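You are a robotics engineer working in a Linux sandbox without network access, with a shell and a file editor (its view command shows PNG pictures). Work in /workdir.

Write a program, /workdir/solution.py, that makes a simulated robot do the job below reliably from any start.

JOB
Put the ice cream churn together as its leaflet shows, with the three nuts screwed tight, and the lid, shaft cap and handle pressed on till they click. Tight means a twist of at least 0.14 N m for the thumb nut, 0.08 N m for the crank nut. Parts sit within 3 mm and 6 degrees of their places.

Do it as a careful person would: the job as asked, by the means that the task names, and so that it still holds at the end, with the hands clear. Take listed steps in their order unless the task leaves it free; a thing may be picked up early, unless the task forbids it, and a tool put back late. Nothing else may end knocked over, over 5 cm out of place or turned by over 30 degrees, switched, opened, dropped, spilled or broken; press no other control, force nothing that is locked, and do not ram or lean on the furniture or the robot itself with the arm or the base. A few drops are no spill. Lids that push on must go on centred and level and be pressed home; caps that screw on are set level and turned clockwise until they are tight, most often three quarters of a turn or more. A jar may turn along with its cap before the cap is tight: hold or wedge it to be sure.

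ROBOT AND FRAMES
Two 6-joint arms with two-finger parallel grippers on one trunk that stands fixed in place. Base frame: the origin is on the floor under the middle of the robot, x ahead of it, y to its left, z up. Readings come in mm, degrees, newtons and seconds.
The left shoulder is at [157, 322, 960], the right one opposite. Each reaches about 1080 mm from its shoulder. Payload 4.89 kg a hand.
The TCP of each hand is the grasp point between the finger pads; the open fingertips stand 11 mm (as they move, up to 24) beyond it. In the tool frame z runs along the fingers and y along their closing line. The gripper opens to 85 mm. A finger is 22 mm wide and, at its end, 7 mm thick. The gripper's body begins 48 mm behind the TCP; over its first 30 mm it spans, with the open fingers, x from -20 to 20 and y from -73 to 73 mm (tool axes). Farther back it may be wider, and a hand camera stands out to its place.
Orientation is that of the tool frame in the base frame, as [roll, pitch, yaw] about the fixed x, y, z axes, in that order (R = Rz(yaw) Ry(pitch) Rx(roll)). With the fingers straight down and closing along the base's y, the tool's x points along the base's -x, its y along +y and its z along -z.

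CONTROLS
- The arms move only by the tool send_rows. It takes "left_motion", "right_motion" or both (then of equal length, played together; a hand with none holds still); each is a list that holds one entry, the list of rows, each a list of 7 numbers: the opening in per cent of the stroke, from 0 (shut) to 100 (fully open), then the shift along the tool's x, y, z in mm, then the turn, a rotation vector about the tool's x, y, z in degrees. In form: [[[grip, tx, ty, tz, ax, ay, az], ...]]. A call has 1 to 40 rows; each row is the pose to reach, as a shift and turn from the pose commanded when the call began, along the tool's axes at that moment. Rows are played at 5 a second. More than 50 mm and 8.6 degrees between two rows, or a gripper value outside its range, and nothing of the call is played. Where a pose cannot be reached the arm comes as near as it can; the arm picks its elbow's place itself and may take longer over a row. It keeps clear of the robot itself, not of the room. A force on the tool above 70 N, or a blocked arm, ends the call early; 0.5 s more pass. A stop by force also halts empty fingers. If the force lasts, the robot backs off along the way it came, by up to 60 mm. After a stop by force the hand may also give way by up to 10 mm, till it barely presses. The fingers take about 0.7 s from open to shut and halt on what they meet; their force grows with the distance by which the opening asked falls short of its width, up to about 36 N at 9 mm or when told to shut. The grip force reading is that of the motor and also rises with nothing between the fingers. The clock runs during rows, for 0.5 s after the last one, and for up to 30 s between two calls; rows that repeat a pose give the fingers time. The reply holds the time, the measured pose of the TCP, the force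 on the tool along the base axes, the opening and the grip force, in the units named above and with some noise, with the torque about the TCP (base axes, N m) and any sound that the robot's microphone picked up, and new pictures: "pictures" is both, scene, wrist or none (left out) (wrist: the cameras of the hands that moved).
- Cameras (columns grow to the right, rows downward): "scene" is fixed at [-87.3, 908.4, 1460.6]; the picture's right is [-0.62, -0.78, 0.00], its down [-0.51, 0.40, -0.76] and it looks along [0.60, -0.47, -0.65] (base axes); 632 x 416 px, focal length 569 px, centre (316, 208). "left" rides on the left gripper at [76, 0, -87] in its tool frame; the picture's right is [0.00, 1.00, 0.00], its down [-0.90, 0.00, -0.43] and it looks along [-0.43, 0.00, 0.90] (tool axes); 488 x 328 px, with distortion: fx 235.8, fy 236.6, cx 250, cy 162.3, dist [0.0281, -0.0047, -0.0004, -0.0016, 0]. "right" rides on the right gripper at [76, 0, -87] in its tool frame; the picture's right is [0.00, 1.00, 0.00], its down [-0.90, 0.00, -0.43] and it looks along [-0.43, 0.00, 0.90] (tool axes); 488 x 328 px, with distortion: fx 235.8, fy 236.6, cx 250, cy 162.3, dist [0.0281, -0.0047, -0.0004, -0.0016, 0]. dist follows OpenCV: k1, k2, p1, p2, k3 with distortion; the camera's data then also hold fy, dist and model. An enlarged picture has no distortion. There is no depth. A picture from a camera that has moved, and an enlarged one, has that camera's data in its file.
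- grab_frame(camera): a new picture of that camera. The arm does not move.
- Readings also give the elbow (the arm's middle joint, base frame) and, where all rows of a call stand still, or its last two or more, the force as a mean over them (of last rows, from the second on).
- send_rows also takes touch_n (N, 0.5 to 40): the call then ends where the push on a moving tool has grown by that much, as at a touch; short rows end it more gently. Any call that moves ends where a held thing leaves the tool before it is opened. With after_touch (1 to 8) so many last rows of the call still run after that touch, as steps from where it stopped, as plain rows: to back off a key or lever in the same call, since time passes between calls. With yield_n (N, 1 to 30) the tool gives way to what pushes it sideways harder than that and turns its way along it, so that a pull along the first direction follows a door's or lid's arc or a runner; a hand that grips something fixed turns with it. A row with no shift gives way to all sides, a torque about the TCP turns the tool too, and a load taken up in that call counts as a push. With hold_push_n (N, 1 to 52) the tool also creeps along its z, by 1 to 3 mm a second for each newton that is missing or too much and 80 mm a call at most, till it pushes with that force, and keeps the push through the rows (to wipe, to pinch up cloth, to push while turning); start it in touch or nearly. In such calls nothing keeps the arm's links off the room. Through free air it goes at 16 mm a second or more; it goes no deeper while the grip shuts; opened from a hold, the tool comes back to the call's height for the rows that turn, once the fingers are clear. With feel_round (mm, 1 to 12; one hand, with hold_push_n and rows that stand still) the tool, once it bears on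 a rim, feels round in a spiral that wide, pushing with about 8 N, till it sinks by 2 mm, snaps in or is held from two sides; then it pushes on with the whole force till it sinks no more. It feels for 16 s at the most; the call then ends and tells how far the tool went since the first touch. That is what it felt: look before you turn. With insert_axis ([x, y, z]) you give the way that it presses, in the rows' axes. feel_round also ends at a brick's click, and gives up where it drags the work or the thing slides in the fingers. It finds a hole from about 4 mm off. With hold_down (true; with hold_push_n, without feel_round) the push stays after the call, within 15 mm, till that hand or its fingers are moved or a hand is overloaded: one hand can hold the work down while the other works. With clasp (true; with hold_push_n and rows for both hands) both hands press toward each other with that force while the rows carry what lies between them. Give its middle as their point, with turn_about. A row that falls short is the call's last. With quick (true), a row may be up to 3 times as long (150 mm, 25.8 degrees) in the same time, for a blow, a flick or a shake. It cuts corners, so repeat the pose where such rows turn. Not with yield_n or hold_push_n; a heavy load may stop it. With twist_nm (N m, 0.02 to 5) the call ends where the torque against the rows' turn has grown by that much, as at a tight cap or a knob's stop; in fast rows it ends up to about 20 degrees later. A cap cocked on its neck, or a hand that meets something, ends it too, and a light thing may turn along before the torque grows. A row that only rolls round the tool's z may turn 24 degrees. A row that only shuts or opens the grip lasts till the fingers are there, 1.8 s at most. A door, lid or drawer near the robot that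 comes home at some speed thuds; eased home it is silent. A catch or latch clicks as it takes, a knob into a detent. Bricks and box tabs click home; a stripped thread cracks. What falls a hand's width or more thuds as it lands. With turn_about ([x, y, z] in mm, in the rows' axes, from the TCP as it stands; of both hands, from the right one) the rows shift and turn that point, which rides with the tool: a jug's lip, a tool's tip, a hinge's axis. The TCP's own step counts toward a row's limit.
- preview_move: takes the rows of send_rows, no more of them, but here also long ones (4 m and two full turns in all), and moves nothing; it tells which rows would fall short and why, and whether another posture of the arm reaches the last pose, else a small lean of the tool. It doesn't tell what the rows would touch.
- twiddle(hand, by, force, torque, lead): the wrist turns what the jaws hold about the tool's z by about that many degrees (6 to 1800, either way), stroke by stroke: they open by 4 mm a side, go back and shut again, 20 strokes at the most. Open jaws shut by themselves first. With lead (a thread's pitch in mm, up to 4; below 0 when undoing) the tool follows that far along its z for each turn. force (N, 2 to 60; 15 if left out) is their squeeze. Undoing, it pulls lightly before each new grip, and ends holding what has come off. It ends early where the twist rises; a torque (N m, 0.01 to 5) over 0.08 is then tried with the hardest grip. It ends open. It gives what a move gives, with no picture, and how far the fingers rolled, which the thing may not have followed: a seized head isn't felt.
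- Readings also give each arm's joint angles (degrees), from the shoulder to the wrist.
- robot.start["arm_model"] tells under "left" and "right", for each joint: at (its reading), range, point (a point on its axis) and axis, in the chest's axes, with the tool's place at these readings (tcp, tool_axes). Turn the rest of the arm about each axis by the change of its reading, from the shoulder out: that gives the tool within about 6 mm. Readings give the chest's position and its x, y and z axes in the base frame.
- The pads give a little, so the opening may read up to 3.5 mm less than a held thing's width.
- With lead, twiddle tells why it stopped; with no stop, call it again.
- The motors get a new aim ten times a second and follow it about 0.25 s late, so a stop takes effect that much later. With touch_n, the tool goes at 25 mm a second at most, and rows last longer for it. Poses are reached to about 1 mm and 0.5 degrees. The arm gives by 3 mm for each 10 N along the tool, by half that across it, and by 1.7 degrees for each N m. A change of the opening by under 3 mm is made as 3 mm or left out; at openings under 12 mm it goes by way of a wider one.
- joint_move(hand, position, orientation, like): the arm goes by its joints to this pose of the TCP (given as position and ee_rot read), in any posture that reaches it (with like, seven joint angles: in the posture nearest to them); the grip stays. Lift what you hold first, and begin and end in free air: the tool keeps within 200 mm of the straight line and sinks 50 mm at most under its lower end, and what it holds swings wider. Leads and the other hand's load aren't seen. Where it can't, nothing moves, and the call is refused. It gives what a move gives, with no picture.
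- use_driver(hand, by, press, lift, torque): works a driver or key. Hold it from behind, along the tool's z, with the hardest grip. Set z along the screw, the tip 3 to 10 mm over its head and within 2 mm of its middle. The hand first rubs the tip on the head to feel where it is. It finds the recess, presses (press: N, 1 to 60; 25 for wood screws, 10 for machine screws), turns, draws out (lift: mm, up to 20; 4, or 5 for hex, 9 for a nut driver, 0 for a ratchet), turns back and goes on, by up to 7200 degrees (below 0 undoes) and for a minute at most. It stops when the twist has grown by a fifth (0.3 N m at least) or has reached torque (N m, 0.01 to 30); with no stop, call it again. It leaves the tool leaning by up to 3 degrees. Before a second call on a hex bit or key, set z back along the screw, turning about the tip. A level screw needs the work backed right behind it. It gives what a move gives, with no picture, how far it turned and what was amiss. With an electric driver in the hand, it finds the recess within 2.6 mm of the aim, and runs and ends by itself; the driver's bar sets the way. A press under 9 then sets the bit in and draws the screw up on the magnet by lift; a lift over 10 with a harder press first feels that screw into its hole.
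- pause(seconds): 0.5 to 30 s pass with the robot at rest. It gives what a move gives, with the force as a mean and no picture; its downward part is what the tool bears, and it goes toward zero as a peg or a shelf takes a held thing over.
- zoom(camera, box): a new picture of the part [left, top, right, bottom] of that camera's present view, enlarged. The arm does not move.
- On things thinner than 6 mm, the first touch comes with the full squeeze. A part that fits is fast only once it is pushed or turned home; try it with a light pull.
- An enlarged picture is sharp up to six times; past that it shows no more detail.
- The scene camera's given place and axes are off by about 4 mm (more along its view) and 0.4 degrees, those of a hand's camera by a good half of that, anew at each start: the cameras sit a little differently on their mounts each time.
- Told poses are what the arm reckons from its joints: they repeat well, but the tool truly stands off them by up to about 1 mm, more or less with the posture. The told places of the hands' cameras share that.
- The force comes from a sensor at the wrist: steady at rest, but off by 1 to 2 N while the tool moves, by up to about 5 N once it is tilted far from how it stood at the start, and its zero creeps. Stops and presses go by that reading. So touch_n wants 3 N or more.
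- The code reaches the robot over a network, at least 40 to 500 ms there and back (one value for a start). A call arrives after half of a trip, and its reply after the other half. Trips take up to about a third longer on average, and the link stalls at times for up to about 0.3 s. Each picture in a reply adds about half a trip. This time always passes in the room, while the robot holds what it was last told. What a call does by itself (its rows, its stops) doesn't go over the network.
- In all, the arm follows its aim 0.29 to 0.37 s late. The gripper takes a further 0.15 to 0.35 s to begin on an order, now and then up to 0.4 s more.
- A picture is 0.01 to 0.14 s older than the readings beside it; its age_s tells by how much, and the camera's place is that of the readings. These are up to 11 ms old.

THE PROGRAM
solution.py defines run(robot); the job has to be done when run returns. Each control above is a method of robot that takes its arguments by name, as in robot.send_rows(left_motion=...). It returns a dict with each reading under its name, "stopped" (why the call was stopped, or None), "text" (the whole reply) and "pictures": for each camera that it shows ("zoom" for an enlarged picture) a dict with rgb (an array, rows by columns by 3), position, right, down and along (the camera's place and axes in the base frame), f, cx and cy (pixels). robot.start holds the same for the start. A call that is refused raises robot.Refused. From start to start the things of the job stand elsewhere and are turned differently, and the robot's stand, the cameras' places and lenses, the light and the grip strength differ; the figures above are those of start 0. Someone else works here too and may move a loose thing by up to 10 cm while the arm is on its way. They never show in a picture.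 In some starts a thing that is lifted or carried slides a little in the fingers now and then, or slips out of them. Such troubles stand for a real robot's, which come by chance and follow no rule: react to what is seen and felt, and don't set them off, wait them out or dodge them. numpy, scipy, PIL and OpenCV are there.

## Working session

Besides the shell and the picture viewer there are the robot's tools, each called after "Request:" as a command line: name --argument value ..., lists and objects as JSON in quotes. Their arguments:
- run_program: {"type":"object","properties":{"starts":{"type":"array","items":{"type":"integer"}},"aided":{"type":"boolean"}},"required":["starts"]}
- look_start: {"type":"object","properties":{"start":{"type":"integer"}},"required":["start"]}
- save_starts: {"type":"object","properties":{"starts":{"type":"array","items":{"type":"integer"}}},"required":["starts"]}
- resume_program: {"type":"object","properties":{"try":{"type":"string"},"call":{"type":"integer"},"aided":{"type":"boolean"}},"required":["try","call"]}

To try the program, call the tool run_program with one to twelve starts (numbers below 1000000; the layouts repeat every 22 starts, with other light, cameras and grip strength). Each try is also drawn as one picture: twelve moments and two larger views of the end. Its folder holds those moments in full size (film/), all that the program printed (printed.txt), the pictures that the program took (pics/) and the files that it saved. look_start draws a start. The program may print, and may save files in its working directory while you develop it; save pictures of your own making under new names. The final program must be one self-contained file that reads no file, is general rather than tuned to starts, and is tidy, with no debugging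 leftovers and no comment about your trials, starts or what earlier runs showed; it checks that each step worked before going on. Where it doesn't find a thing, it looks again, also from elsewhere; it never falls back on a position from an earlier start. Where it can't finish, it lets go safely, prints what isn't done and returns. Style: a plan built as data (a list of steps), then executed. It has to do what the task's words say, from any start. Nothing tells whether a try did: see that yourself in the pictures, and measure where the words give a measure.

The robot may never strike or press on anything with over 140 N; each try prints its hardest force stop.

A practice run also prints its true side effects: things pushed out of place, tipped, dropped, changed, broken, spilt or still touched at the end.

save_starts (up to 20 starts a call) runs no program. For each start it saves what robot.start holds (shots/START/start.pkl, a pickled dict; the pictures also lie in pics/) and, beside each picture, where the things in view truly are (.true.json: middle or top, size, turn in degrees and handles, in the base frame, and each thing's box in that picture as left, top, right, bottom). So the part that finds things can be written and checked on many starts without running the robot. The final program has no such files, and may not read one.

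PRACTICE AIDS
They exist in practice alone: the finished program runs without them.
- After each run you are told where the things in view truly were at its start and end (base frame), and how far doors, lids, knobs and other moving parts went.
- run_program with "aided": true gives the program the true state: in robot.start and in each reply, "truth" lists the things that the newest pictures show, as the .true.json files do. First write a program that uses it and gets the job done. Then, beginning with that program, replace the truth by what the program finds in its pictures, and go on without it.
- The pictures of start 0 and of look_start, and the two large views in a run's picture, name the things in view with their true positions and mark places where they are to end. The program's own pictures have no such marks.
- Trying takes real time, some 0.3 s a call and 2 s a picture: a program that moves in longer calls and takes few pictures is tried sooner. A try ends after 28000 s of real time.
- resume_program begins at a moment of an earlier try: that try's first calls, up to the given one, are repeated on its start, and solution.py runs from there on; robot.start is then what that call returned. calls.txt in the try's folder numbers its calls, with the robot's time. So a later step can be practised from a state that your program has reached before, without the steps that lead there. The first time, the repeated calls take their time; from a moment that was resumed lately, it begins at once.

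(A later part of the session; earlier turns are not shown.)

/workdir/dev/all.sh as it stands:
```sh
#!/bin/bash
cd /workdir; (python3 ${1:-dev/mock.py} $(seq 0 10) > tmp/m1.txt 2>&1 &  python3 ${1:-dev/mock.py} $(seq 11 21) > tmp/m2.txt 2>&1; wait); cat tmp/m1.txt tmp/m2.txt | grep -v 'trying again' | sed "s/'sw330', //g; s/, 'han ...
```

```bash
cd /workdir; sed -n 800,1160p dev/job.py
```

```text
                best = max(best, (merit + self.best_seat(step, grasp.tool.inv(), roll)[1], grasp), key=lambda pair: pair[0])
        return best[1]

    def refit(self, part, views):
        """Measure a mounted part again, which may have turned. A crank that is not near its place is sought all round."""
        leaning = 2.0 if part.kind in ("dasher", "crank") else 0.01
        spread = (1, 1, 0.2, leaning, leaning, 5)
        pose, quality = self.measure(part, views, 2, 30 if part.kind == "dasher" else 20, spread)
        if quality < 0.6 and part.kind == "crank":
            views = self.inspect(self.top_of(part) + UP * 40, ball(self.top_of(part), 85))
            pose, quality = max((pose, quality), self.measure(part, views, 2, 180, spread), key=lambda pair: pair[1])
        if quality > 0.4:
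            part.pose = pose

    def study(self, step):
        """Measure the tub, and the parts that this step's part has to fit."""
        near = [self.parts[name] for name in (step.onto, step.beside) if name not in ("", "tub")]
        mouth = self.parts[step.onto].pose(step.seat) + UP * step.entry
        views = self.inspect(mouth + UP * 30, np.vstack([ball(mouth, 30)] + [ball(part.middle, 36) for part in near[-1:]]))
        for part in near:
            self.refit(part, views)
        if step.onto == "crank":
            self.turn_crank(180, 50)

    def fetch(self, step, part, studied):
        """Get the part into the hand, upright and held from above, with the work freshly measured."""
        for _ in range(12):
            grasp = None if part.astray else self.direct_grasp(step, part)
            if self.tub.astray:
                self.hunt(self.tub)
            elif self.tub_reach(self.tub.pose) < (0 if self.riders(self.tub) else 10):
                self.slide_tub(self.loose() or [self.tub])
            elif part.astray:
                self.hunt(part)
            elif grasp is None:
                if not self.shunt(part):
                    self.make_room(part)
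            elif not studied:
                self.study(step)
                studied = True
            elif self.locate(part, grasp):
                return self.take(part, grasp)
        raise Trouble(f"the {part.name} could not be taken")

    def way_up(self, hover):
        """Poses that take the held part low to a place near the tub where a fall would do little harm, and up there."""
        arm, part, tub = self.arm, self.held, self.tub
        here, there = (arm.aim @ self.hold).p, (hover @ self.hold).p
        work = [box for other in (tub, *self.riders(tub)) for box in boxes_of(other.shape, other.pose)]
        others = self.obstacles(tub, *self.riders(tub))[1:]

        def harm(spot):
            column = np.array([[*spot[:2], TABLE_Z + z, 0.6 * part.shape.size] for z in range(10, 170, 30)])
            room = min(clearance(work, column), 25) + 0.5 * clearance(others, column)
            return 0.3 * np.linalg.norm(level(spot - there)) + 0.3 * max(0.0, 220 - self.inland(spot)) - room

        ring = [tub.pose.p + reach * heading(way) for reach in (95, 115, 135, 160, 190, 230) for way in range(0, 360, 15)]
        spots = sorted((spot for spot in ring if harm(spot) < harm(here) - 8 and here[2] < there[2] - 60), key=harm)
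        tops = (swung(hover, there, spin).shifted(level(spot - there)) for spot in spots
                for spin in (0, wrap(arm.aim.yaw - hover.yaw)))
        pairs = ((top.shifted(UP * (TABLE_Z + CARRY_HEIGHT - there[2])), top) for top in tops)
        roomy = ((low, top) for low, top in pairs if arm.gap(arm.line(top, low, 25), self.obstacles(), self.hand()) > MARGIN)
        for low, top in islice(roomy, 8):
            way = self.route(arm.aim, low)
            if way and max(pose.p[2] for pose in way) < low.p[2] + 70:
                return [low, top]
        top = self.raised(arm.aim, there[2] - TABLE_Z)
        return [top] if self.route(arm.aim, top) else []

    def bring(self, step):
        """Carry the held part over its seat and check that the work is still there. Returns the seat."""
        arm, tub = self.arm, self.tub
        seat, _ = self.best_seat(step, self.hold, arm.roll(arm.aim))
        if seat is None:
            raise Trouble(f"the hand cannot get at the seat of the {step.part}")
        hover = (seat @ self.hold.inv()).shifted(UP * (step.entry + 14))
        self.go(*self.way_up(hover), hover)
        view = self.past_hand(arm.look(self.tub_outline()))
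        shape, others = self.subject(tub)
        pose, quality = fit(shape, tub.pose, [view], (2, 2, 0.2, 0.01, 0.01, 1), others, (4, 2))
        note("bring", quality, pose.p - tub.pose.p, wrap(pose.yaw - tub.pose.yaw), truth(self, tub))  #DBG
        show(tub, pose, [view], self.things(tub))  #DBG
        if quality < 0.4 or max(apart(pose, tub.pose)) > 2.5:
            tub.astray = True
            raise Trouble("the tub has moved")
        self.check_hold()
        return seat

    def insert(self, step, seat):
        """Lower the held part onto its seat, feeling about where it catches, and let it go there."""
        arm, part, goal = self.arm, self.held, seat @ self.hold.inv()
        mouth = goal.shifted(UP * step.entry)
        if step.beside == "dasher":
            mouth = mouth.shifted(level(self.parts["dasher"].pose(UP * SHAPES["dasher"].height) - seat.p))
        for rise in (11, 4):
            self.move(arm.line(arm.aim, mouth.shifted(UP * rise), step=8, swing=5))
            arm.aim = arm.pose
        if step.entry > 15:
            self.lower(mouth.shifted(-5 * UP), step=1.5)
        spins = (0, 5, -5) if step.yaws not in (any_way, across_tub) else (0,)
        tries = [(0 * UP, spin) for spin in spins] + [(radius * heading(angle), spins[k % len(spins)]) for k, (
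            radius, angle) in enumerate([(1.4, a) for a in range(0, 360, 60)] + [(2.8, a) for a in range(20, 360, 40)])]
        for k, (offset, spin) in enumerate(tries):
            down = swung(goal, seat.p, spin).shifted(offset + UP * (step.stand - 6))
            if k:
                self.move(arm.path(arm.aim, arm.aim.shifted(2 * UP), Pose([*down.p[:2], arm.aim.p[2] + 2], down.R)))
            for touch in (4, 10):
                self.lower(down, touch)
                left = arm.pose.p[2] - goal.p[2] - step.stand
                note("insert", step.part, k, touch, left, arm.force, truth(self, part))  #DBG
                if left < -3.5 or abs(arm.opening - self.held_width) > 1.4:
                    part.upset = True
                    raise Trouble(f"the {part.name} has missed its seat")
                if left < 1:
                    break
            if left < min(4.5, 0.55 * (step.entry - step.stand)):
                self.let_go(9)
                part.pose, part.mounted = upright(seat.p + UP * step.stand, part.pose.yaw), True
                return
        raise Trouble(f"the {part.name} does not go onto its seat")

    def top_of(self, part):
        return part.pose(UP * part.shape.height)

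    def press(self, step, part):
        """Push on the part with the fingertips, harder and harder, till it clicks."""
        arm = self.arm
        if "snap" not in arm.sounds:
            top = Pose(self.top_of(part) + UP * fingertip(12), self.overhead(self.top_of(part) + UP * 15).R)
            width = 14 if part.kind == "lid" else 0
            arm.play(arm.path(arm.aim, arm.aim.shifted(UP * max(0, top.p[2] + 8 - arm.aim.p[2])), top.shifted(8 * UP), step=12))
            arm.grip(width)
            arm.aim = arm.pose
            if not self.lower(top.shifted(-8 * UP), step=2) or abs(arm.pose.p[2] - top.p[2]) > 5:
                raise Trouble(f"the {part.name} is not under the fingertips")
            zero = arm.force[2]
            note("top", arm.pose.p[2] - top.p[2])  #DBG
            for force in (14, 22, 30, 38, 45, 52, 55):
                arm.play(arm.line(arm.aim, arm.aim.shifted(-UP * max(0.5, GIVE * (force + zero - arm.force[2]))), step=2))
                note("press", force, arm.pose.p[2] - top.p[2], arm.force, arm.sounds)  #DBG
                if "snap" in arm.sounds or arm.reply["stopped"]:
                    break
            arm.play(arm.line(arm.aim, top.shifted(4 * UP), step=5))
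        if "snap" not in arm.sounds:
            raise Trouble(f"the {part.name} did not click")

    def sweep(self, part, tool):
        """The widest range of the wrist's roll in which the hand can turn round a nut."""
        arm, boxes = self.arm, self.obstacles(part, self.tub)
        best = run = []
        for roll in range(-165, 166, 5):
            clear = arm.gap([swung(tool, tool.p, roll - arm.roll(tool))], boxes, hand_balls(part.grip.width + 7)) > 2.5
            run = run + [roll] if clear else []
            best = max(best, run, key=len)
        if len(best) < 10:
            raise Trouble(f"there is no room to turn the {part.name}")
        return best[0], best[-1]

    def twirl(self, axis, roll, pitch=0.0, pace=22.0):
        """Rows that turn the hand on a nut's axis to this roll of the wrist, following the thread."""
        arm = self.arm
        start, by = Pose([*axis[:2], arm.aim.p[2]], tool_axes(arm.aim.yaw + 180)), roll - arm.roll(arm.aim)
        return [swung(start, start.p, angle).shifted(UP * pitch * angle / 360)
                for angle in np.linspace(0, by, int(abs(by) / pace) + 2)[1:]]

    def regrip(self, part, axis, roll):
        """Open, turn back and take the nut again."""
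        arm, back = self.arm, self.twirl(axis, roll)
        arm.play([arm.aim, *back, back[-1], back[-1]], [part.grip.width + 7] * (len(back) + 2) + [0], quick=True)
        if abs(arm.opening - part.grip.width) > 4:
            raise Trouble(f"the {part.name} is not between the fingers")

    def screw(self, step, part):
        """Turn a nut down, stroke by stroke, and then little by little till it takes its twist.

        Turning off the nut's axis would rock the tub, so each stroke is centred by the pull felt in the last one."""
        arm, axis = self.arm, part.pose.p
        left = axis[2] - self.seats(step)[0].p[2]
        tool = Pose(axis + UP * (part.grip.height + fingertip(part.grip.width) - part.grip.depth), tool_axes(arm.aim.yaw + 180))
        low, high = self.sweep(part, tool.shifted(-UP * left))
        note("sweep", low, high, left)  #DBG
        if np.linalg.norm(arm.aim.p - tool.p) > 10:
            self.spread(part.grip.width + 9)
            self.go(swung(tool, axis, high - arm.roll(tool)).shifted(25 * UP))
            tool = Pose(tool.p, arm.aim.R)
        if self.lower(tool):
            raise Trouble(f"the fingers met something on their way to the {part.name}")
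        arm.wait()
        zero, idle, stroke = arm.force, [arm.moment[2]], SHORT_STROKE
        self.regrip(part, axis, high)
        arm.play([arm.aim.shifted(-UP)])
        while left > -3:
            end, brisk = max(low, high - stroke), (left - 0.9) * 360 / step.pitch
            if brisk > 40:
                stopped = arm.play(self.twirl(axis, max(end, high - brisk), step.pitch), twist_nm=0.12, quick=True)
            else:
                stopped = arm.play(self.twirl(axis, end, step.pitch, 6), twist_nm=0.1)
            left -= step.pitch * max(0.0, high - arm.roll(arm.aim)) / 360
            note("stroke", left, arm.force - zero, axis, arm.moment, stopped)  #DBG
            if stopped:
                return self.tighten(step, part, axis, (low, high), float(np.median(idle)))
            idle.append(arm.moment[2])
            pull = level(arm.force - zero)
            axis, stroke = axis + np.clip(0.2 * pull, -1, 1), LONG_STROKE if np.linalg.norm(pull) < 3 else SHORT_STROKE
            self.regrip(part, axis, high)
        raise Trouble(f"the {part.name} does not draw tight")

    def tighten(self, step, part, axis, rolls, zero):
        """Turn on by small steps till the nut resists with more than the twist asked."""
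        arm, twists, best = self.arm, [0.0, 0.0], 0.0
        for count in range(45):
            if arm.roll(arm.aim) < rolls[0]:
                self.regrip(part, axis, rolls[1])
            arm.play(self.twirl(axis, arm.roll(arm.aim) - 1.5) * 2)
            twists.append(arm.moment[2] - zero)
            best = max(best, np.mean(twists[-3:]))
            note("tighten", arm.roll(arm.pose), arm.force, arm.moment, zero, best)  #DBG
            if best > step.twist + (0.05 if count < 30 else 0.025):
                arm.grip(part.grip.width + 7)
                return
        raise Trouble(f"the {part.name} does not take its twist")

    def offset(self, step, part):
        """Look at a part that should be mounted. Returns how far aside and how high over its seat it is, or None."""
        views = self.inspect(self.top_of(part) + UP * 30, ball(part.middle, part.shape.size + 16))
        seat, fits = self.seats(step)[0].p, []
        for rise in sorted({0.0, step.stand, step.entry / 2, step.entry}):
            part.pose = Pose(seat + UP * rise, part.pose.R)
            leaning = 2.0 if part.kind in ("dasher", "crank") else 0.5
            fits.append(self.measure(part, views, 2, 32, (1, 1, 2, leaning, leaning, 4)))
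            if fits[-1][1] > 0.7:
                break
        part.pose, quality = max(fits, key=lambda pair: pair[1])
        note("offset", part.name, quality, part.pose.p - seat, part.pose.tilt)  #DBG
        if quality < 0.4:
            part.mounted, part.astray = False, True
            return None
        return np.linalg.norm(level(part.pose.p - seat)), part.pose.p[2] - seat[2]

    def withdraw(self):
        """Get the hand, with what it holds, clear of the work."""
        if self.held:
            self.lift_clear()
        else:
            self.back_off(45)

    def mount(self, step):
        """Carry out one step and check it; after a mishap, take stock and try again."""
        part, self.arm.sounds = self.parts[step.part], ""
        for attempt in range(ATTEMPTS):
            try:
                if attempt:
                    self.take_stock(step, part)
                if not part.mounted:
                    self.fetch(step, part, step.onto == "tub" and not attempt)
                    self.insert(step, self.bring(step))
                if step.finish:
                    getattr(self, step.finish)(step, part)
                self.withdraw()
                offset = self.offset(step, part)
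                if offset and offset[0] < 2.5 and -3.5 < offset[1] < 2.0 and part.pose.tilt < 5:
                    return
                raise Trouble(f"the {part.name} is not on its seat")
            except Lost:
                raise
            except Trouble as trouble:
                print(trouble)
                note("TROUBLE", trouble)  #DBG
        raise Trouble(f"the {part.name} could not be mounted")

    def loosen(self):
        """Open fingers that are shut on something which they do not carry."""
        if not self.held and self.arm.width == 0 and self.arm.opening > 3:
            self.arm.grip(min(STROKE, self.arm.opening + 8))

    def take_stock(self, step, part):
        """After a mishap: empty the hand, and see whether a part that was let go at its seat is there."""
        self.loosen()
        if self.held or self.free(self.arm.aim) < MARGIN:
            self.withdraw()
        if self.held:
            return self.put_aside()
        seat = self.seats(step)[0]
        if part.pose and (part.mounted or np.linalg.norm(level(part.pose.p - seat.p)) < 5):
            part.pose, part.mounted, part.astray = upright(seat.p, part.pose.yaw), True, False
            offset = self.offset(step, part)
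            part.mounted = bool(offset) and offset[0] < 2.5 and offset[1] < step.stand + 2 and part.pose.tilt < 5
        return None

    def turn_crank(self, aim, within):
        """Lead the crank, by its handle or else by the bare peg, till it points this way from the bridge's line."""
        arm, crank, handle, bridge = self.arm, self.parts["crank"], self.parts["handle"], self.parts["bridge"]
        movers, width = ([crank, handle], handle.grip.width) if handle.mounted else ([crank], 8.0)
        for attempt in range(5):
            axis, by = crank.pose.p, wrap(bridge.pose.yaw + aim - crank.pose.yaw)
            if abs(by) < within:
                return
            if attempt == 4:
                raise Trouble("the crank does not follow the hand")
            slack, gape = 3.0, width + 9
            angles = np.linspace(0, by + np.sign(by) * np.degrees(slack / 2 / 66), int(abs(by) / 4.5) + 2)
            top = (handle.pose(UP * 20) if handle.mounted else crank.pose([66, 0, 16])) + UP * fingertip(width)
            ways = [[swung(Pose(top, tool_axes(crank.pose.yaw + flip)), axis, angle) for angle in angles] for flip in (0, 180)]
            way = max(ways, key=lambda way: (np.abs(np.diff([arm.roll(pose) for pose in way])).max() < 30) * 100
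                      + max(-99, arm.gap(way, self.obstacles(*movers), hand_balls(gape))))
            self.spread(gape)
            self.go(way[0].shifted(35 * UP))
            if not self.lower(way[0], step=4):
                arm.grip(width + slack)
                arm.play(way[1:], touch_n=6)
                arm.grip(gape)
            turned = wrap(arm.pose.yaw - way[0].yaw)
            for part in (*movers, self.parts["small gear"]):
                part.pose = swung(part.pose, axis, turned)
            self.withdraw()
            views = self.inspect(crank.pose([66, 0, 76]), ball(crank.middle, 60))
            seat = crank.pose.inv() @ movers[-1].pose
            self.refit(crank, views)
            movers[-1].pose = crank.pose @ seat

    def park(self):
        """Take the second arm, which the job does not need, out of the way."""
        helper = self.helper
        helper.play(helper.path(helper.aim, Pose([330, -700, 1150], tool_axes(-30)), PARKED, step=100, swing=20, eased=True), quick=True)

    def stand_back(self):
        """Leave nothing in the hand, and take it up and away from the work."""
        if self.held:
            self.lift_clear()
            self.put_aside()
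        self.loosen()
        if self.free(self.arm.aim) < MARGIN:
            self.back_off(45)
        self.go(self.raised(self.arm.aim, TRANSIT_HEIGHTS[-1]))


PLAN = [
    ("park the right arm", Fitter.park),
    ("find the parts", Fitter.survey),
    *[(f"mount the {step.part}", partial(Fitter.mount, step=step)) for step in STEPS],
    ("turn the crank to where the leaflet shows it", partial(Fitter.turn_crank, aim=CRANK_BEARING, within=3)),
]


def run(robot):
    if RESUME and robot.start["time_s"]: Fitter.__init__ = lambda *a: None  #DBG
    fitter, to_do = Fitter(robot), list(PLAN)
    fitter, to_do = (resumed(robot), resumed_plan()) if RESUME and robot.start["time_s"] else (fitter, to_do)  #DBG
    try:
        while to_do:
            mark(to_do[0][0], fitter)  #DBG
            to_do[0][1](fitter)
            to_do.pop(0)
        mark("end", fitter)  #DBG
        print("The churn is put together.")
    except Trouble as trouble:
        print(f"Stopped: {trouble}. Not done: {'; '.join(label for label, _ in to_do)}.")
    try:
        fitter.stand_back()
    except Trouble as trouble:
        print(f"The hand could not be cleared: {trouble}.")
```

```bash
cd /workdir; (nohup dev/all.sh > tmp/all.txt 2>&1 &) ; cat dev/arm.py; cat dev/parts.py
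```

```text
# ---------------------------------------------------------------- the arm

CAMERA = Pose([76, 0, -87], np.array([[0, -0.9026, -0.4305], [1, 0, 0], [0, -0.4305, 0.9026]]))
BODY = np.array([(0, -20, -74, 24), (0, 20, -74, 24), (0, 0, -105, 39), (0, 0, -150, 42), (0, 0, -200, 42),
                 (-48, 0, -84, 24), (56, 0, -102, 16), (88, 0, -88, 26)], float)  # balls, as in hand_balls
STROKE = 85.0
GIVE = 0.33  # mm that the arm gives along the tool for each newton


class Trouble(Exception):
    """Something did not work; the message says how."""


class Lost(Trouble):
    """A part cannot be found, so that trying again is of no use."""


def fingertip(width):
    """How far the fingertips stand beyond the TCP at this opening."""
    return np.sqrt(57 ** 2 - ((width - 12) / 2) ** 2) - 33.1


def tool_axes(yaw):
    """Fingers down, with the camera looking along yaw."""
    return turn("z", yaw) @ np.diag([-1.0, 1.0, -1.0])


def gaze(eye, target, yaw, below=12.0):
    """The tool pose whose camera is at eye and sees the target so many degrees below its picture's middle."""
    z = unit(np.asarray(target, float) - eye)
    x = unit(heading(yaw + 90) - z * (heading(yaw + 90) @ z))
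    return Pose(eye, np.stack([x, np.cross(z, x), z], 1) @ turn("x", -below)) @ CAMERA.inv()


def finger_shape(width):
    """The palm and the fingers in the tool frame, as far as they block the hand camera's view."""
    g, t = width / 2, fingertip(width)
    pieces = ((g, g + 7.5, 11.3, t - 38, t), (g + 7, g + 15, 8.5, t - 38, t - 4), (g + 1, g + 22, 14, t - 50, t - 36),
              (g / 2 + 4, g + 35, 20, t - 70, t - 43))
    return Shape([Solid(-100, -67, 37.5), *[block(*piece, yaw) for piece in pieces for yaw in (90, -90)]], 360)


def hand_balls(width):
    """Balls (x, y, z, radius) in the tool frame that cover the gripper and its camera."""
    g, t = width / 2, fingertip(width)
    finger = [(x, g + 3.5, t - h, 3.5) for x in (-7.5, 0, 7.5) for h in (3.5, 10, 18, 26, 34)]
    finger += [(x, g + y, t - 1, 1) for x in (-10, 10) for y in (1, 6)]
    finger += [(x, g + 9, t - h, 5) for x in (-3, 3) for h in (11, 20, 28, 35)]
    finger += [(x, g + y, t - h, 7) for x in (-6, 6) for y, h in ((12, 43), (21, 49), (28, 50))]
    finger += [(0, g / 2 + 16, t - 62, 16), (0, g / 2 + 38, t - 70, 10), (0, g / 5 + 50, t - 90, 14)]
    return np.vstack([[(x, side * y, z, r) for x, y, z, r in finger for side in (-1, 1)], BODY])


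def travel_balls(width):
    """The same, with the space between the fingers filled."""
    between = [(0, y, fingertip(width) - 11, 11) for y in np.linspace(-width / 2, width / 2, 7) * max(0, 1 - 8 / max(width, 1))]
    return np.vstack([hand_balls(width), between])


def carried(balls, pose):
    return np.c_[pose(balls[:, :3]), balls[:, 3]]


def box(pose, x, y, z, rounding=0.0, wall=1e4):
    """An obstacle from its ranges in a frame, widened in the plane by rounding; a tube if its wall is thin."""
    ranges = np.array([x, y, z], float)
    return pose @ Pose(ranges.mean(1)), np.diff(ranges)[:, 0] / 2, rounding, wall


def boxes_of(shape, pose):
    """The obstacles that stand for a shape."""
    boxes = []
    for solid in shape.solids:
        frame, heights = pose @ Pose([*solid.at, 0]), (solid.z0, solid.z1)
        if solid.hollow:
            continue
        if solid.outline is not None and len(solid.outline) == 4:
            x, y = solid.offsets[:2]
            boxes.append(box(frame @ upright((0, 0, 0), bearing(solid.normals[0])), (-x, x), (-y, y), heights))
        else:
            bores = [hole.reach for hole in shape.solids if hole.hollow and hole.z1 == solid.z1 and hole.reach > 20]
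            boxes.append(box(frame, (0, 0), (0, 0), heights, solid.reach, *[solid.reach - bore for bore in bores]))
    return boxes


def clearance(boxes, balls):
    """The least gap between the obstacles and the balls."""
    balls = balls.reshape(-1, 4)
    low, high = (balls[:, :3] - balls[:, 3:]).min(0), (balls[:, :3] + balls[:, 3:]).max(0)
    least = 60.0
    for pose, half, rounding, wall in boxes:
        if np.linalg.norm(pose.p - np.clip(pose.p, low, high)) - np.linalg.norm(half) - rounding < least:
            q = np.abs((balls[:, :3] - pose.p) @ pose.R) - half
            side = np.hypot(*np.maximum(q[:, :2], 0).T) + np.minimum(q[:, :2].max(1), 0) - rounding
            side = np.maximum(side, -side - wall)
            gap = np.hypot(np.maximum(side, 0), np.maximum(q[:, 2], 0)) + np.minimum(np.maximum(side, q[:, 2]), 0)
            least = min(least, (gap - balls[:, 3]).min())
    return least


class Arm:
    """One arm: its kinematics, its readings and its moves. aim is the pose last commanded."""

    UPPER, FORE, SIDE, WRIST, TOOL, ROLL = 425.0, 392.0, 134.0, 100.0, 242.0, 173.0

    def __init__(self, robot, name):
        self.robot, self.name = robot, name
        model = robot.start["arm_model"][name]
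        self.base = np.array(model["point"][0]) + np.round(robot.start["chest position"])
        self.side = np.sign(model["axis"][0][2])
        self.lens = robot.start["pictures"][name]
        self.mount, self.width, self.sounds = Pose(), STROKE, ""
        self.read(robot.start)
        self.aim = self.pose

    def read(self, reply):
        self.reply = reply
        self.pose = Pose(reply[self.name + "_position"], turn("xyz", reply[self.name + "_ee_rot"]))
        self.opening = reply[self.name + "_opening"]
        self.force = np.array(reply.get(self.name + "_mean force", reply[self.name + "_ft_force"]))
        self.moment = np.array(reply[self.name + "_moment"])
        self.sounds += " ".join(line for line in reply.get("text", "").splitlines() if line.startswith("heard"))

    def frame(self, p, z):
        """For TCPs p with fingers along z: the wrist's middle, the arm plane's axes and the wrist link."""
        wrist = p - self.TOOL * z
        flat = wrist - self.base
        swing = np.arctan2(flat[..., 1], flat[..., 0]) - self.side * np.arcsin(
            np.minimum(self.SIDE / np.hypot(flat[..., 0], flat[..., 1]), 1))
        ahead = np.stack([np.cos(swing), np.sin(swing), 0 * swing], -1)
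        left = np.cross(UP, ahead)
        return wrist, ahead, left, unit(np.cross(z, left))

    def roll(self, pose):
        """The last joint's angle: 0 with the camera toward the shoulder, growing anticlockwise from above."""
        link = self.frame(pose.p, pose.R[:, 2])[3]
        return float(np.degrees(np.arctan2(link @ -pose.R[:, 1], link @ -pose.R[:, 0])))

    def links(self, poses):
        """The least reach to spare over the poses (below 0 out of reach), and balls that cover the arm."""
        p, R = np.array([pose.p for pose in poses]), np.array([pose.R for pose in poses])
        z = R[:, :, 2]
        wrist, ahead, left, link = self.frame(p, z)
        out = self.side * left
        hub = wrist - self.WRIST * link - self.SIDE * out
        span = np.linalg.norm(hub - self.base, axis=1)
        line = unit(hub - self.base)
        along = np.minimum((span ** 2 + self.UPPER ** 2 - self.FORE ** 2) / (2 * span), self.UPPER)
        elbow = self.base + line * along[:, None] + np.cross(line, left) * np.sqrt(self.UPPER ** 2 - along ** 2)[:, None]
        roll = np.degrees(np.arctan2(-(link * R[:, :, 1]).sum(1), -(link * R[:, :, 0]).sum(1)))
        spare = np.minimum.reduce([self.UPPER + self.FORE - 3 - span, span - 170, 10 * (self.ROLL - np.abs(roll)),
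                                   1000 * (0.9 - np.abs((z * left).sum(1))), 1000 * ((link * ahead).sum(1) + 0.6)])
        chains = [(self.base + 138 * out, elbow + 138 * out, 66, 6), (elbow + 138 * out, elbow, 68, 3),
                  (elbow, hub, 52, 8), (hub - 15 * out, hub + self.SIDE * out, 52, 4),
                  (hub + self.SIDE * out - 20 * link, wrist, 52, 4), (wrist - 20 * z, wrist, 52, 1)]
        balls = [np.c_[a + (b - a) * share, np.full(len(p), radius)]
                 for a, b, radius, count in chains for share in np.linspace(0, 1, count)]
        return spare.min(), np.stack(balls, 1)

    def spare(self, *poses):
        return self.links(poses)[0]

    def gap(self, poses, boxes, hand, pads=0.0):
        """The least gap to the obstacles over the poses, less a pad for each; -inf out of reach. hand: its balls."""
        spare, links = self.links(poses)
        if spare < 0:
            return -np.inf
        grown = np.reshape(pads, (-1, 1, 1)) * [0, 0, 0, 1]
        return min(clearance(boxes, np.array([carried(hand, pose) for pose in poses]) + grown), clearance(boxes, links + grown))

    def line(self, a, b, step=44.0, swing=7.5, eased=False):
        """Poses on a straight way from a to b that keeps the last joint within its range."""
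        za, zb = a.R[:, 2], b.R[:, 2]
        roll_a, roll_b = self.roll(a), self.roll(b)
        count = int(max(1, np.ceil(np.linalg.norm(b.p - a.p) / step)))
        while True:
            share = np.linspace(0, 1, count + 1)[:, None]
            if eased:
                share = share - 0.12 * np.sin(2 * np.pi * share)
            p, z = a.p + (b.p - a.p) * share, unit(za + (zb - za) * share)
            link, roll = self.frame(p, z)[3], np.radians(roll_a + (roll_b - roll_a) * share)
            x = -link * np.cos(roll) + np.cross(z, link) * np.sin(roll)
            R = np.stack([x, np.cross(z, x), z], -1)
            turns = np.degrees(Rotation.from_matrix(R[:-1].transpose(0, 2, 1) @ R[1:]).magnitude())
            excess = max(turns.max() / swing, np.linalg.norm(np.diff(p, axis=0), axis=1).max() / step)
            if excess <= 1.001 or count > 300:
                return [Pose(*pair) for pair in zip(p[1:], R[1:])]
            count = max(count + 1, int(count * excess))

    def path(self, *stations, **pace):
        return [pose for a, b in zip(stations, stations[1:]) for pose in self.line(a, b, **pace)]

    def play(self, poses, widths=None, **options):
        """Send the poses as rows, in as many calls as it takes. Returns why it stopped, or None."""
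        widths = [self.width] * len(poses) if widths is None else widths
        for first in range(0, len(poses), 40):
            back, part = self.aim.inv(), poses[first:first + 40]
            rows = [[float(np.clip(100 * width / STROKE, 0, 100)), *map(float, step.p), *map(float, rotvec(step.R))]
                    for width, step in zip(widths[first:], (back @ pose for pose in part))]
            try:
                self.read(self.robot.send_rows(**{self.name + "_motion": [rows]}, **options))
            except self.robot.Refused as refusal:
                raise Trouble(f"a move was refused ({refusal})") from None
            stopped, way = self.reply["stopped"], [self.aim, *part]
            self.aim, self.width = part[-1], widths[first + len(part) - 1]
            if stopped:
                way = [blend(a, b, k / 12) for a, b in zip(way, way[1:]) for k in range(13)]
                self.aim = min(way, key=lambda pose: np.hypot(*apart(pose, self.pose)))
            log(self, rows, options)  #DBG
            if "as far as the arm can" in self.reply["text"] and max(apart(self.aim, self.pose)) > 3:
                self.aim = self.pose
                raise Trouble("the arm fell short of its goal")
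            if stopped and "row's line" not in stopped:
                self.wait()
                self.aim = self.pose
            if stopped:
                return stopped
        return None

    def grip(self, width):
        return self.play([self.aim] * 2, [width] * 2)

    def wait(self):
        self.read(self.robot.pause(seconds=0.5))
        log(self, [], "wait")  #DBG

    def zoom(self, middle, half):
        """An enlarged view round a pixel of this hand's camera; half is its size as a share of the picture's."""
        size = np.array(np.shape(self.lens["rgb"])[1::-1])
        half = np.clip(half, 0.083, 0.48) * size
        middle = np.clip(middle * size, half, size - half)
        reply = self.robot.zoom(camera=self.name, box=[float(v) for v in (*(middle - half), *(middle + half))])
        view = View(reply["pictures"]["zoom"], self.mount)
        view.tool = view.told @ CAMERA.inv()
        view.blockers = [(finger_shape(self.opening), view.tool)]
        return view

    def look(self, points):
        """An enlarged view that takes in the points."""
        local = (self.pose @ CAMERA @ self.mount).inv()(points)
        flat = local[:, :2] / np.maximum(local[:, 2:], 10)
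        bulge = 1 + self.lens.get("dist", [0])[0] * np.minimum((flat ** 2).sum(1, keepdims=True), 2)
        pixels = flat * bulge * self.lens["f"] + [self.lens["cx"], self.lens["cy"]]
        shares = np.clip(pixels / np.shape(self.lens["rgb"])[1::-1], 0, 1)
        return self.zoom((shares.min(0) + shares.max(0)) / 2, np.ptp(shares, axis=0).max() / 2)


# ---------------------------------------------------------------- the parts

def tub_shape():
    posts = [solid for x in (-76, 76)
             for solid in lathe((88, 7.9), (138, 7.9), (138, 3.9), (158.5, 3.9), (160, 2.9), at=(x, 0))]
    lugs = [block(60, 84, 9, 72.5, 88, yaw) for yaw in (0, 180)]
    return Shape([Solid(0, 99.8, 57.6, 62.8), Solid(12, 99.8, 50.8, 54.8, hollow=True), Solid(12, 21.5, 42.2),
                  Solid(12, 21.5, 38.5, hollow=True), *posts, *lugs], 180)


def dasher_shape():
    bars = ((26.1, 31.7, 0, 88), (4, 26.1, 1, 8), (4, 26.1, 40.6, 48), (4, 26.1, 80.6, 88))
    return Shape([Solid(0, 132, 5.05), Solid(132, 147.6, 8.6, outline=hexagon()),
                  Solid(147.6, 149.2, 8.6, 6.2, outline=hexagon()),
                  *[block(x0, x1, 2.05, z0, z1, yaw) for yaw in (0, 120, 240) for x0, x1, z0, z1 in bars]], 120)


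def bridge_shape():
    holes = [Solid(0, 9.4, r, at=(x, 0), hollow=True) for x, r in ((-76, 4.5), (0, 5.5), (76, 4.5))]
    pin = lathe((9.4, 4.45), (50.1, 4.45), (50.1, 2.75), (58.1, 2.75), (59.5, 1.9), at=(35, 0))
    return Shape([block(-89, 89, 17.05, 0, 9.4), *holes, *pin], 360)


def small_gear_shape():
    return Shape([Solid(0, 9.9, 1, outline=cogs(10, [(9.55, 2.25), (12.65, 1.55), (14.7, 0.7)])),
                  Solid(9.9, 25.9, 9.45), Solid(25.9, 38.3, 15, outline=hexagon()),
                  Solid(38.3, 39.9, 15, 12.45, outline=hexagon()), Solid(0, 39.9, 4.75, hollow=True)], 180)


def crank_shape():
    return Shape([Solid(0, 13.9, 14), block(11.5, 60, 6.9, 0, 8), Solid(0, 13.9, 15.6, outline=hexagon(30), hollow=True),
                  *lathe((0, 9.9), (8.7, 9.9), (8.7, 4), (25.9, 4), (26.8, 3), at=(66, 0))], 360)


SHAPES = {
    "tub": tub_shape(),
    "canister": Shape([Solid(0, 107.8, 35.9), Solid(4, 107.8, 32.9, hollow=True)]),
    "dasher": dasher_shape(),
    "lid": Shape([*lathe((0, 39.85), (10.6, 39.85), (10.6, 12.9), (22.7, 12.9)), Solid(0, 22.7, 5.6, hollow=True)]),
    "bridge": bridge_shape(),
    "thumb nut": Shape([Solid(0, 13.8, 10.27), Solid(0, 13.8, 4.35, hollow=True)]),
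    "large gear": Shape([Solid(0, 9.9, 1, outline=cogs(18, [(19.6, 2.25), (22.45, 1.65), (24.7, 0.7)])),
                         Solid(0, 9.9, 9, outline=hexagon(30), hollow=True)], 60),
    "shaft cap": Shape(lathe((0, 9.96), (10.6, 9.96), (13.75, 7.03))),
    "small gear": small_gear_shape(),
    "crank": crank_shape(),
    "crank nut": Shape(lathe((0, 10.93), (10.9, 10.93), (15.9, 5.92))),
    "handle": Shape([*lathe((0, 9.95), (19.9, 13), (29.9, 13), (36.8, 7.92)), Solid(0, 18, 4.2, hollow=True)]),
}

# The rims of the countersinks by which the undersides of these parts differ from their tops.
COUNTERSINKS = {"thumb nut": Shape([Solid(0, 0.01, 4.95)]), "large gear": Shape([Solid(0, 0.01, 10.6, outline=hexagon(30))], 60)}
# A gear's hexagon, which tells apart the turns at which its teeth look alike, and the degrees from tooth to tooth.
HEXAGONS = {"large gear": (Shape([Solid(9.89, 9.9, 9, outline=hexagon(30))], 60), 20),
            "small gear": (Shape(SHAPES["small gear"].solids[2:4], 60), 36)}
BRIDGED_TUB = Shape([*SHAPES["tub"].solids, block(-89, 89, 17.05, 138, 147.4)], 180)

# Tint against the table's (see hues), and the range of brightness against the surroundings.
STEEL = (-0.11, -0.01)
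LOOKS = {
    "tub": ((-0.44, -0.26), (-3, 1)), "bridge": ((-1.0, -0.01), (-3, 1)), "lid": ((0.33, 0.5), (-3, 1)),
    "large gear": ((-0.29, -0.7), (-1, 1)), "small gear": ((0.49, -0.4), (-3, 1)), "handle": ((-0.35, -0.31), (-1, 1)),
    "thumb nut": ((-0.27, -0.46), (-3, 1)), "canister": (STEEL, (-3, 1)), "dasher": (STEEL, (-0.5, 2)),
    "shaft cap": ((-0.09, 0.035), (-3, -0.3)), "crank": (STEEL, (-0.6, 2)), "crank nut": (STEEL, (-0.35, 2)),
}

# The ways that a part can rest on the table, the usual one first, as (tilt, turn about its own axis).
RESTS = {
    "tub": [(0, 0)], "canister": [(0, 0), (90, 0), (180, 0)], "dasher": [(0, 0), (90, 180), (90, 0)],
    "lid": [(0, 0), (180, 0)], "bridge": [(0, 0), (90, 90), (90, -90), (107, 90), (107, -90)],
    "thumb nut": [(0, 0), (90, 0)], "large gear": [(0, 0), (90, 10)], "shaft cap": [(0, 0), (90, 0), (180, 0)],
    "small gear": [(0, 0), (102, 18), (102, 90), (180, 0)], "crank": [(0, 0), (169, 0), (98, 90), (98, -90)],
    "crank nut": [(0, 0), (90, 0), (180, 0), (135, 0)], "handle": [(81.3, 0), (0, 0), (180, 0)],
}


ALL_ROUND = tuple(range(0, 360, 15))


class Grip(NamedTuple):
    """Where the fingers close on a part."""
    height: float  # of the middle of the contact, over the part's foot
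    depth: float  # how far the fingertips pass that middle
    width: float
    lines: tuple = ALL_ROUND  # the bearings of the closing line in the part's frame
    along: float = 0.0  # from the part's axis, along its x
    aside: float = 0.0  # from the part's axis, along the closing line
    shy: float = 0.0  # across the closing line, away from the part's x


# The first grip of a part serves to mount it, the others to move it or to set it upright.
GRIPS = {
    "tub": [Grip(92, 8, 8, (60, 90, 120, 240, 270, 300), aside=58.5), *[Grip(108, 5, 15.8, (90, 270), x) for x in (-76, 76)]],
    "canister": [Grip(99, 9, 71.8), Grip(54, 9, 71.8), Grip(9, 9, 71.8)],
    "dasher": [Grip(122, 10, 10), Grip(108, 6, 10)],
    "lid": [Grip(18, 5.5, 25.8), Grip(5.3, 4, 79.7)],
    "bridge": [Grip(6, 4, 34, (90, 270)), Grip(36, 5, 8.9, along=35)],
    "thumb nut": [Grip(10, 3.5, 20.5), Grip(7, 5, 20.5)],
    "large gear": [Grip(6, 4, 48.7, tuple(range(10, 360, 20)))],
    "shaft cap": [Grip(7, 4.5, 19.9)],
    "small gear": [Grip(32, 5, 15, tuple(range(30, 360, 60))), Grip(22, 5, 18.9), Grip(27, 4, 18.9)],
    "crank": [Grip(8, 5.5, 26, (60, 120, 240, 300), shy=5), Grip(4.4, 3, 13.8, (90, 270), 32), Grip(20, 4, 8, along=66)],
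    "crank nut": [Grip(7, 4, 21.9)],
    "handle": [Grip(25, 8, 26)],
}


class Part:
    """One thing of the kit: its model and what is known of its place."""

    def __init__(self, name):
        self.name, self.kind = name, name.replace("first ", "").replace("second ", "")
        self.shape, self.grips, (self.tint, self.shade) = SHAPES[self.kind], GRIPS[self.kind], LOOKS[self.kind]
        self.grip = self.grips[0]
        self.rests = [self.resting(turn("y", tilt) @ turn("z", spin)) for tilt, spin in RESTS[self.kind]]
        self.pose, self.mounted = None, False
        self.astray = True  # whether it has to be looked for
        self.upset = False  # whether it has fallen or been left lying, so that it may have to be turned over

    def resting(self, R):
        """The pose with these axes that stands on the origin, centred."""
        corners = self.shape.corners @ R.T
        middle = (corners.min(0) + corners.max(0)) / 2
        return Pose([-middle[0], -middle[1], -corners[:, 2].min()], R)

    @property
    def middle(self):
        return self.pose(self.shape.centre)
```

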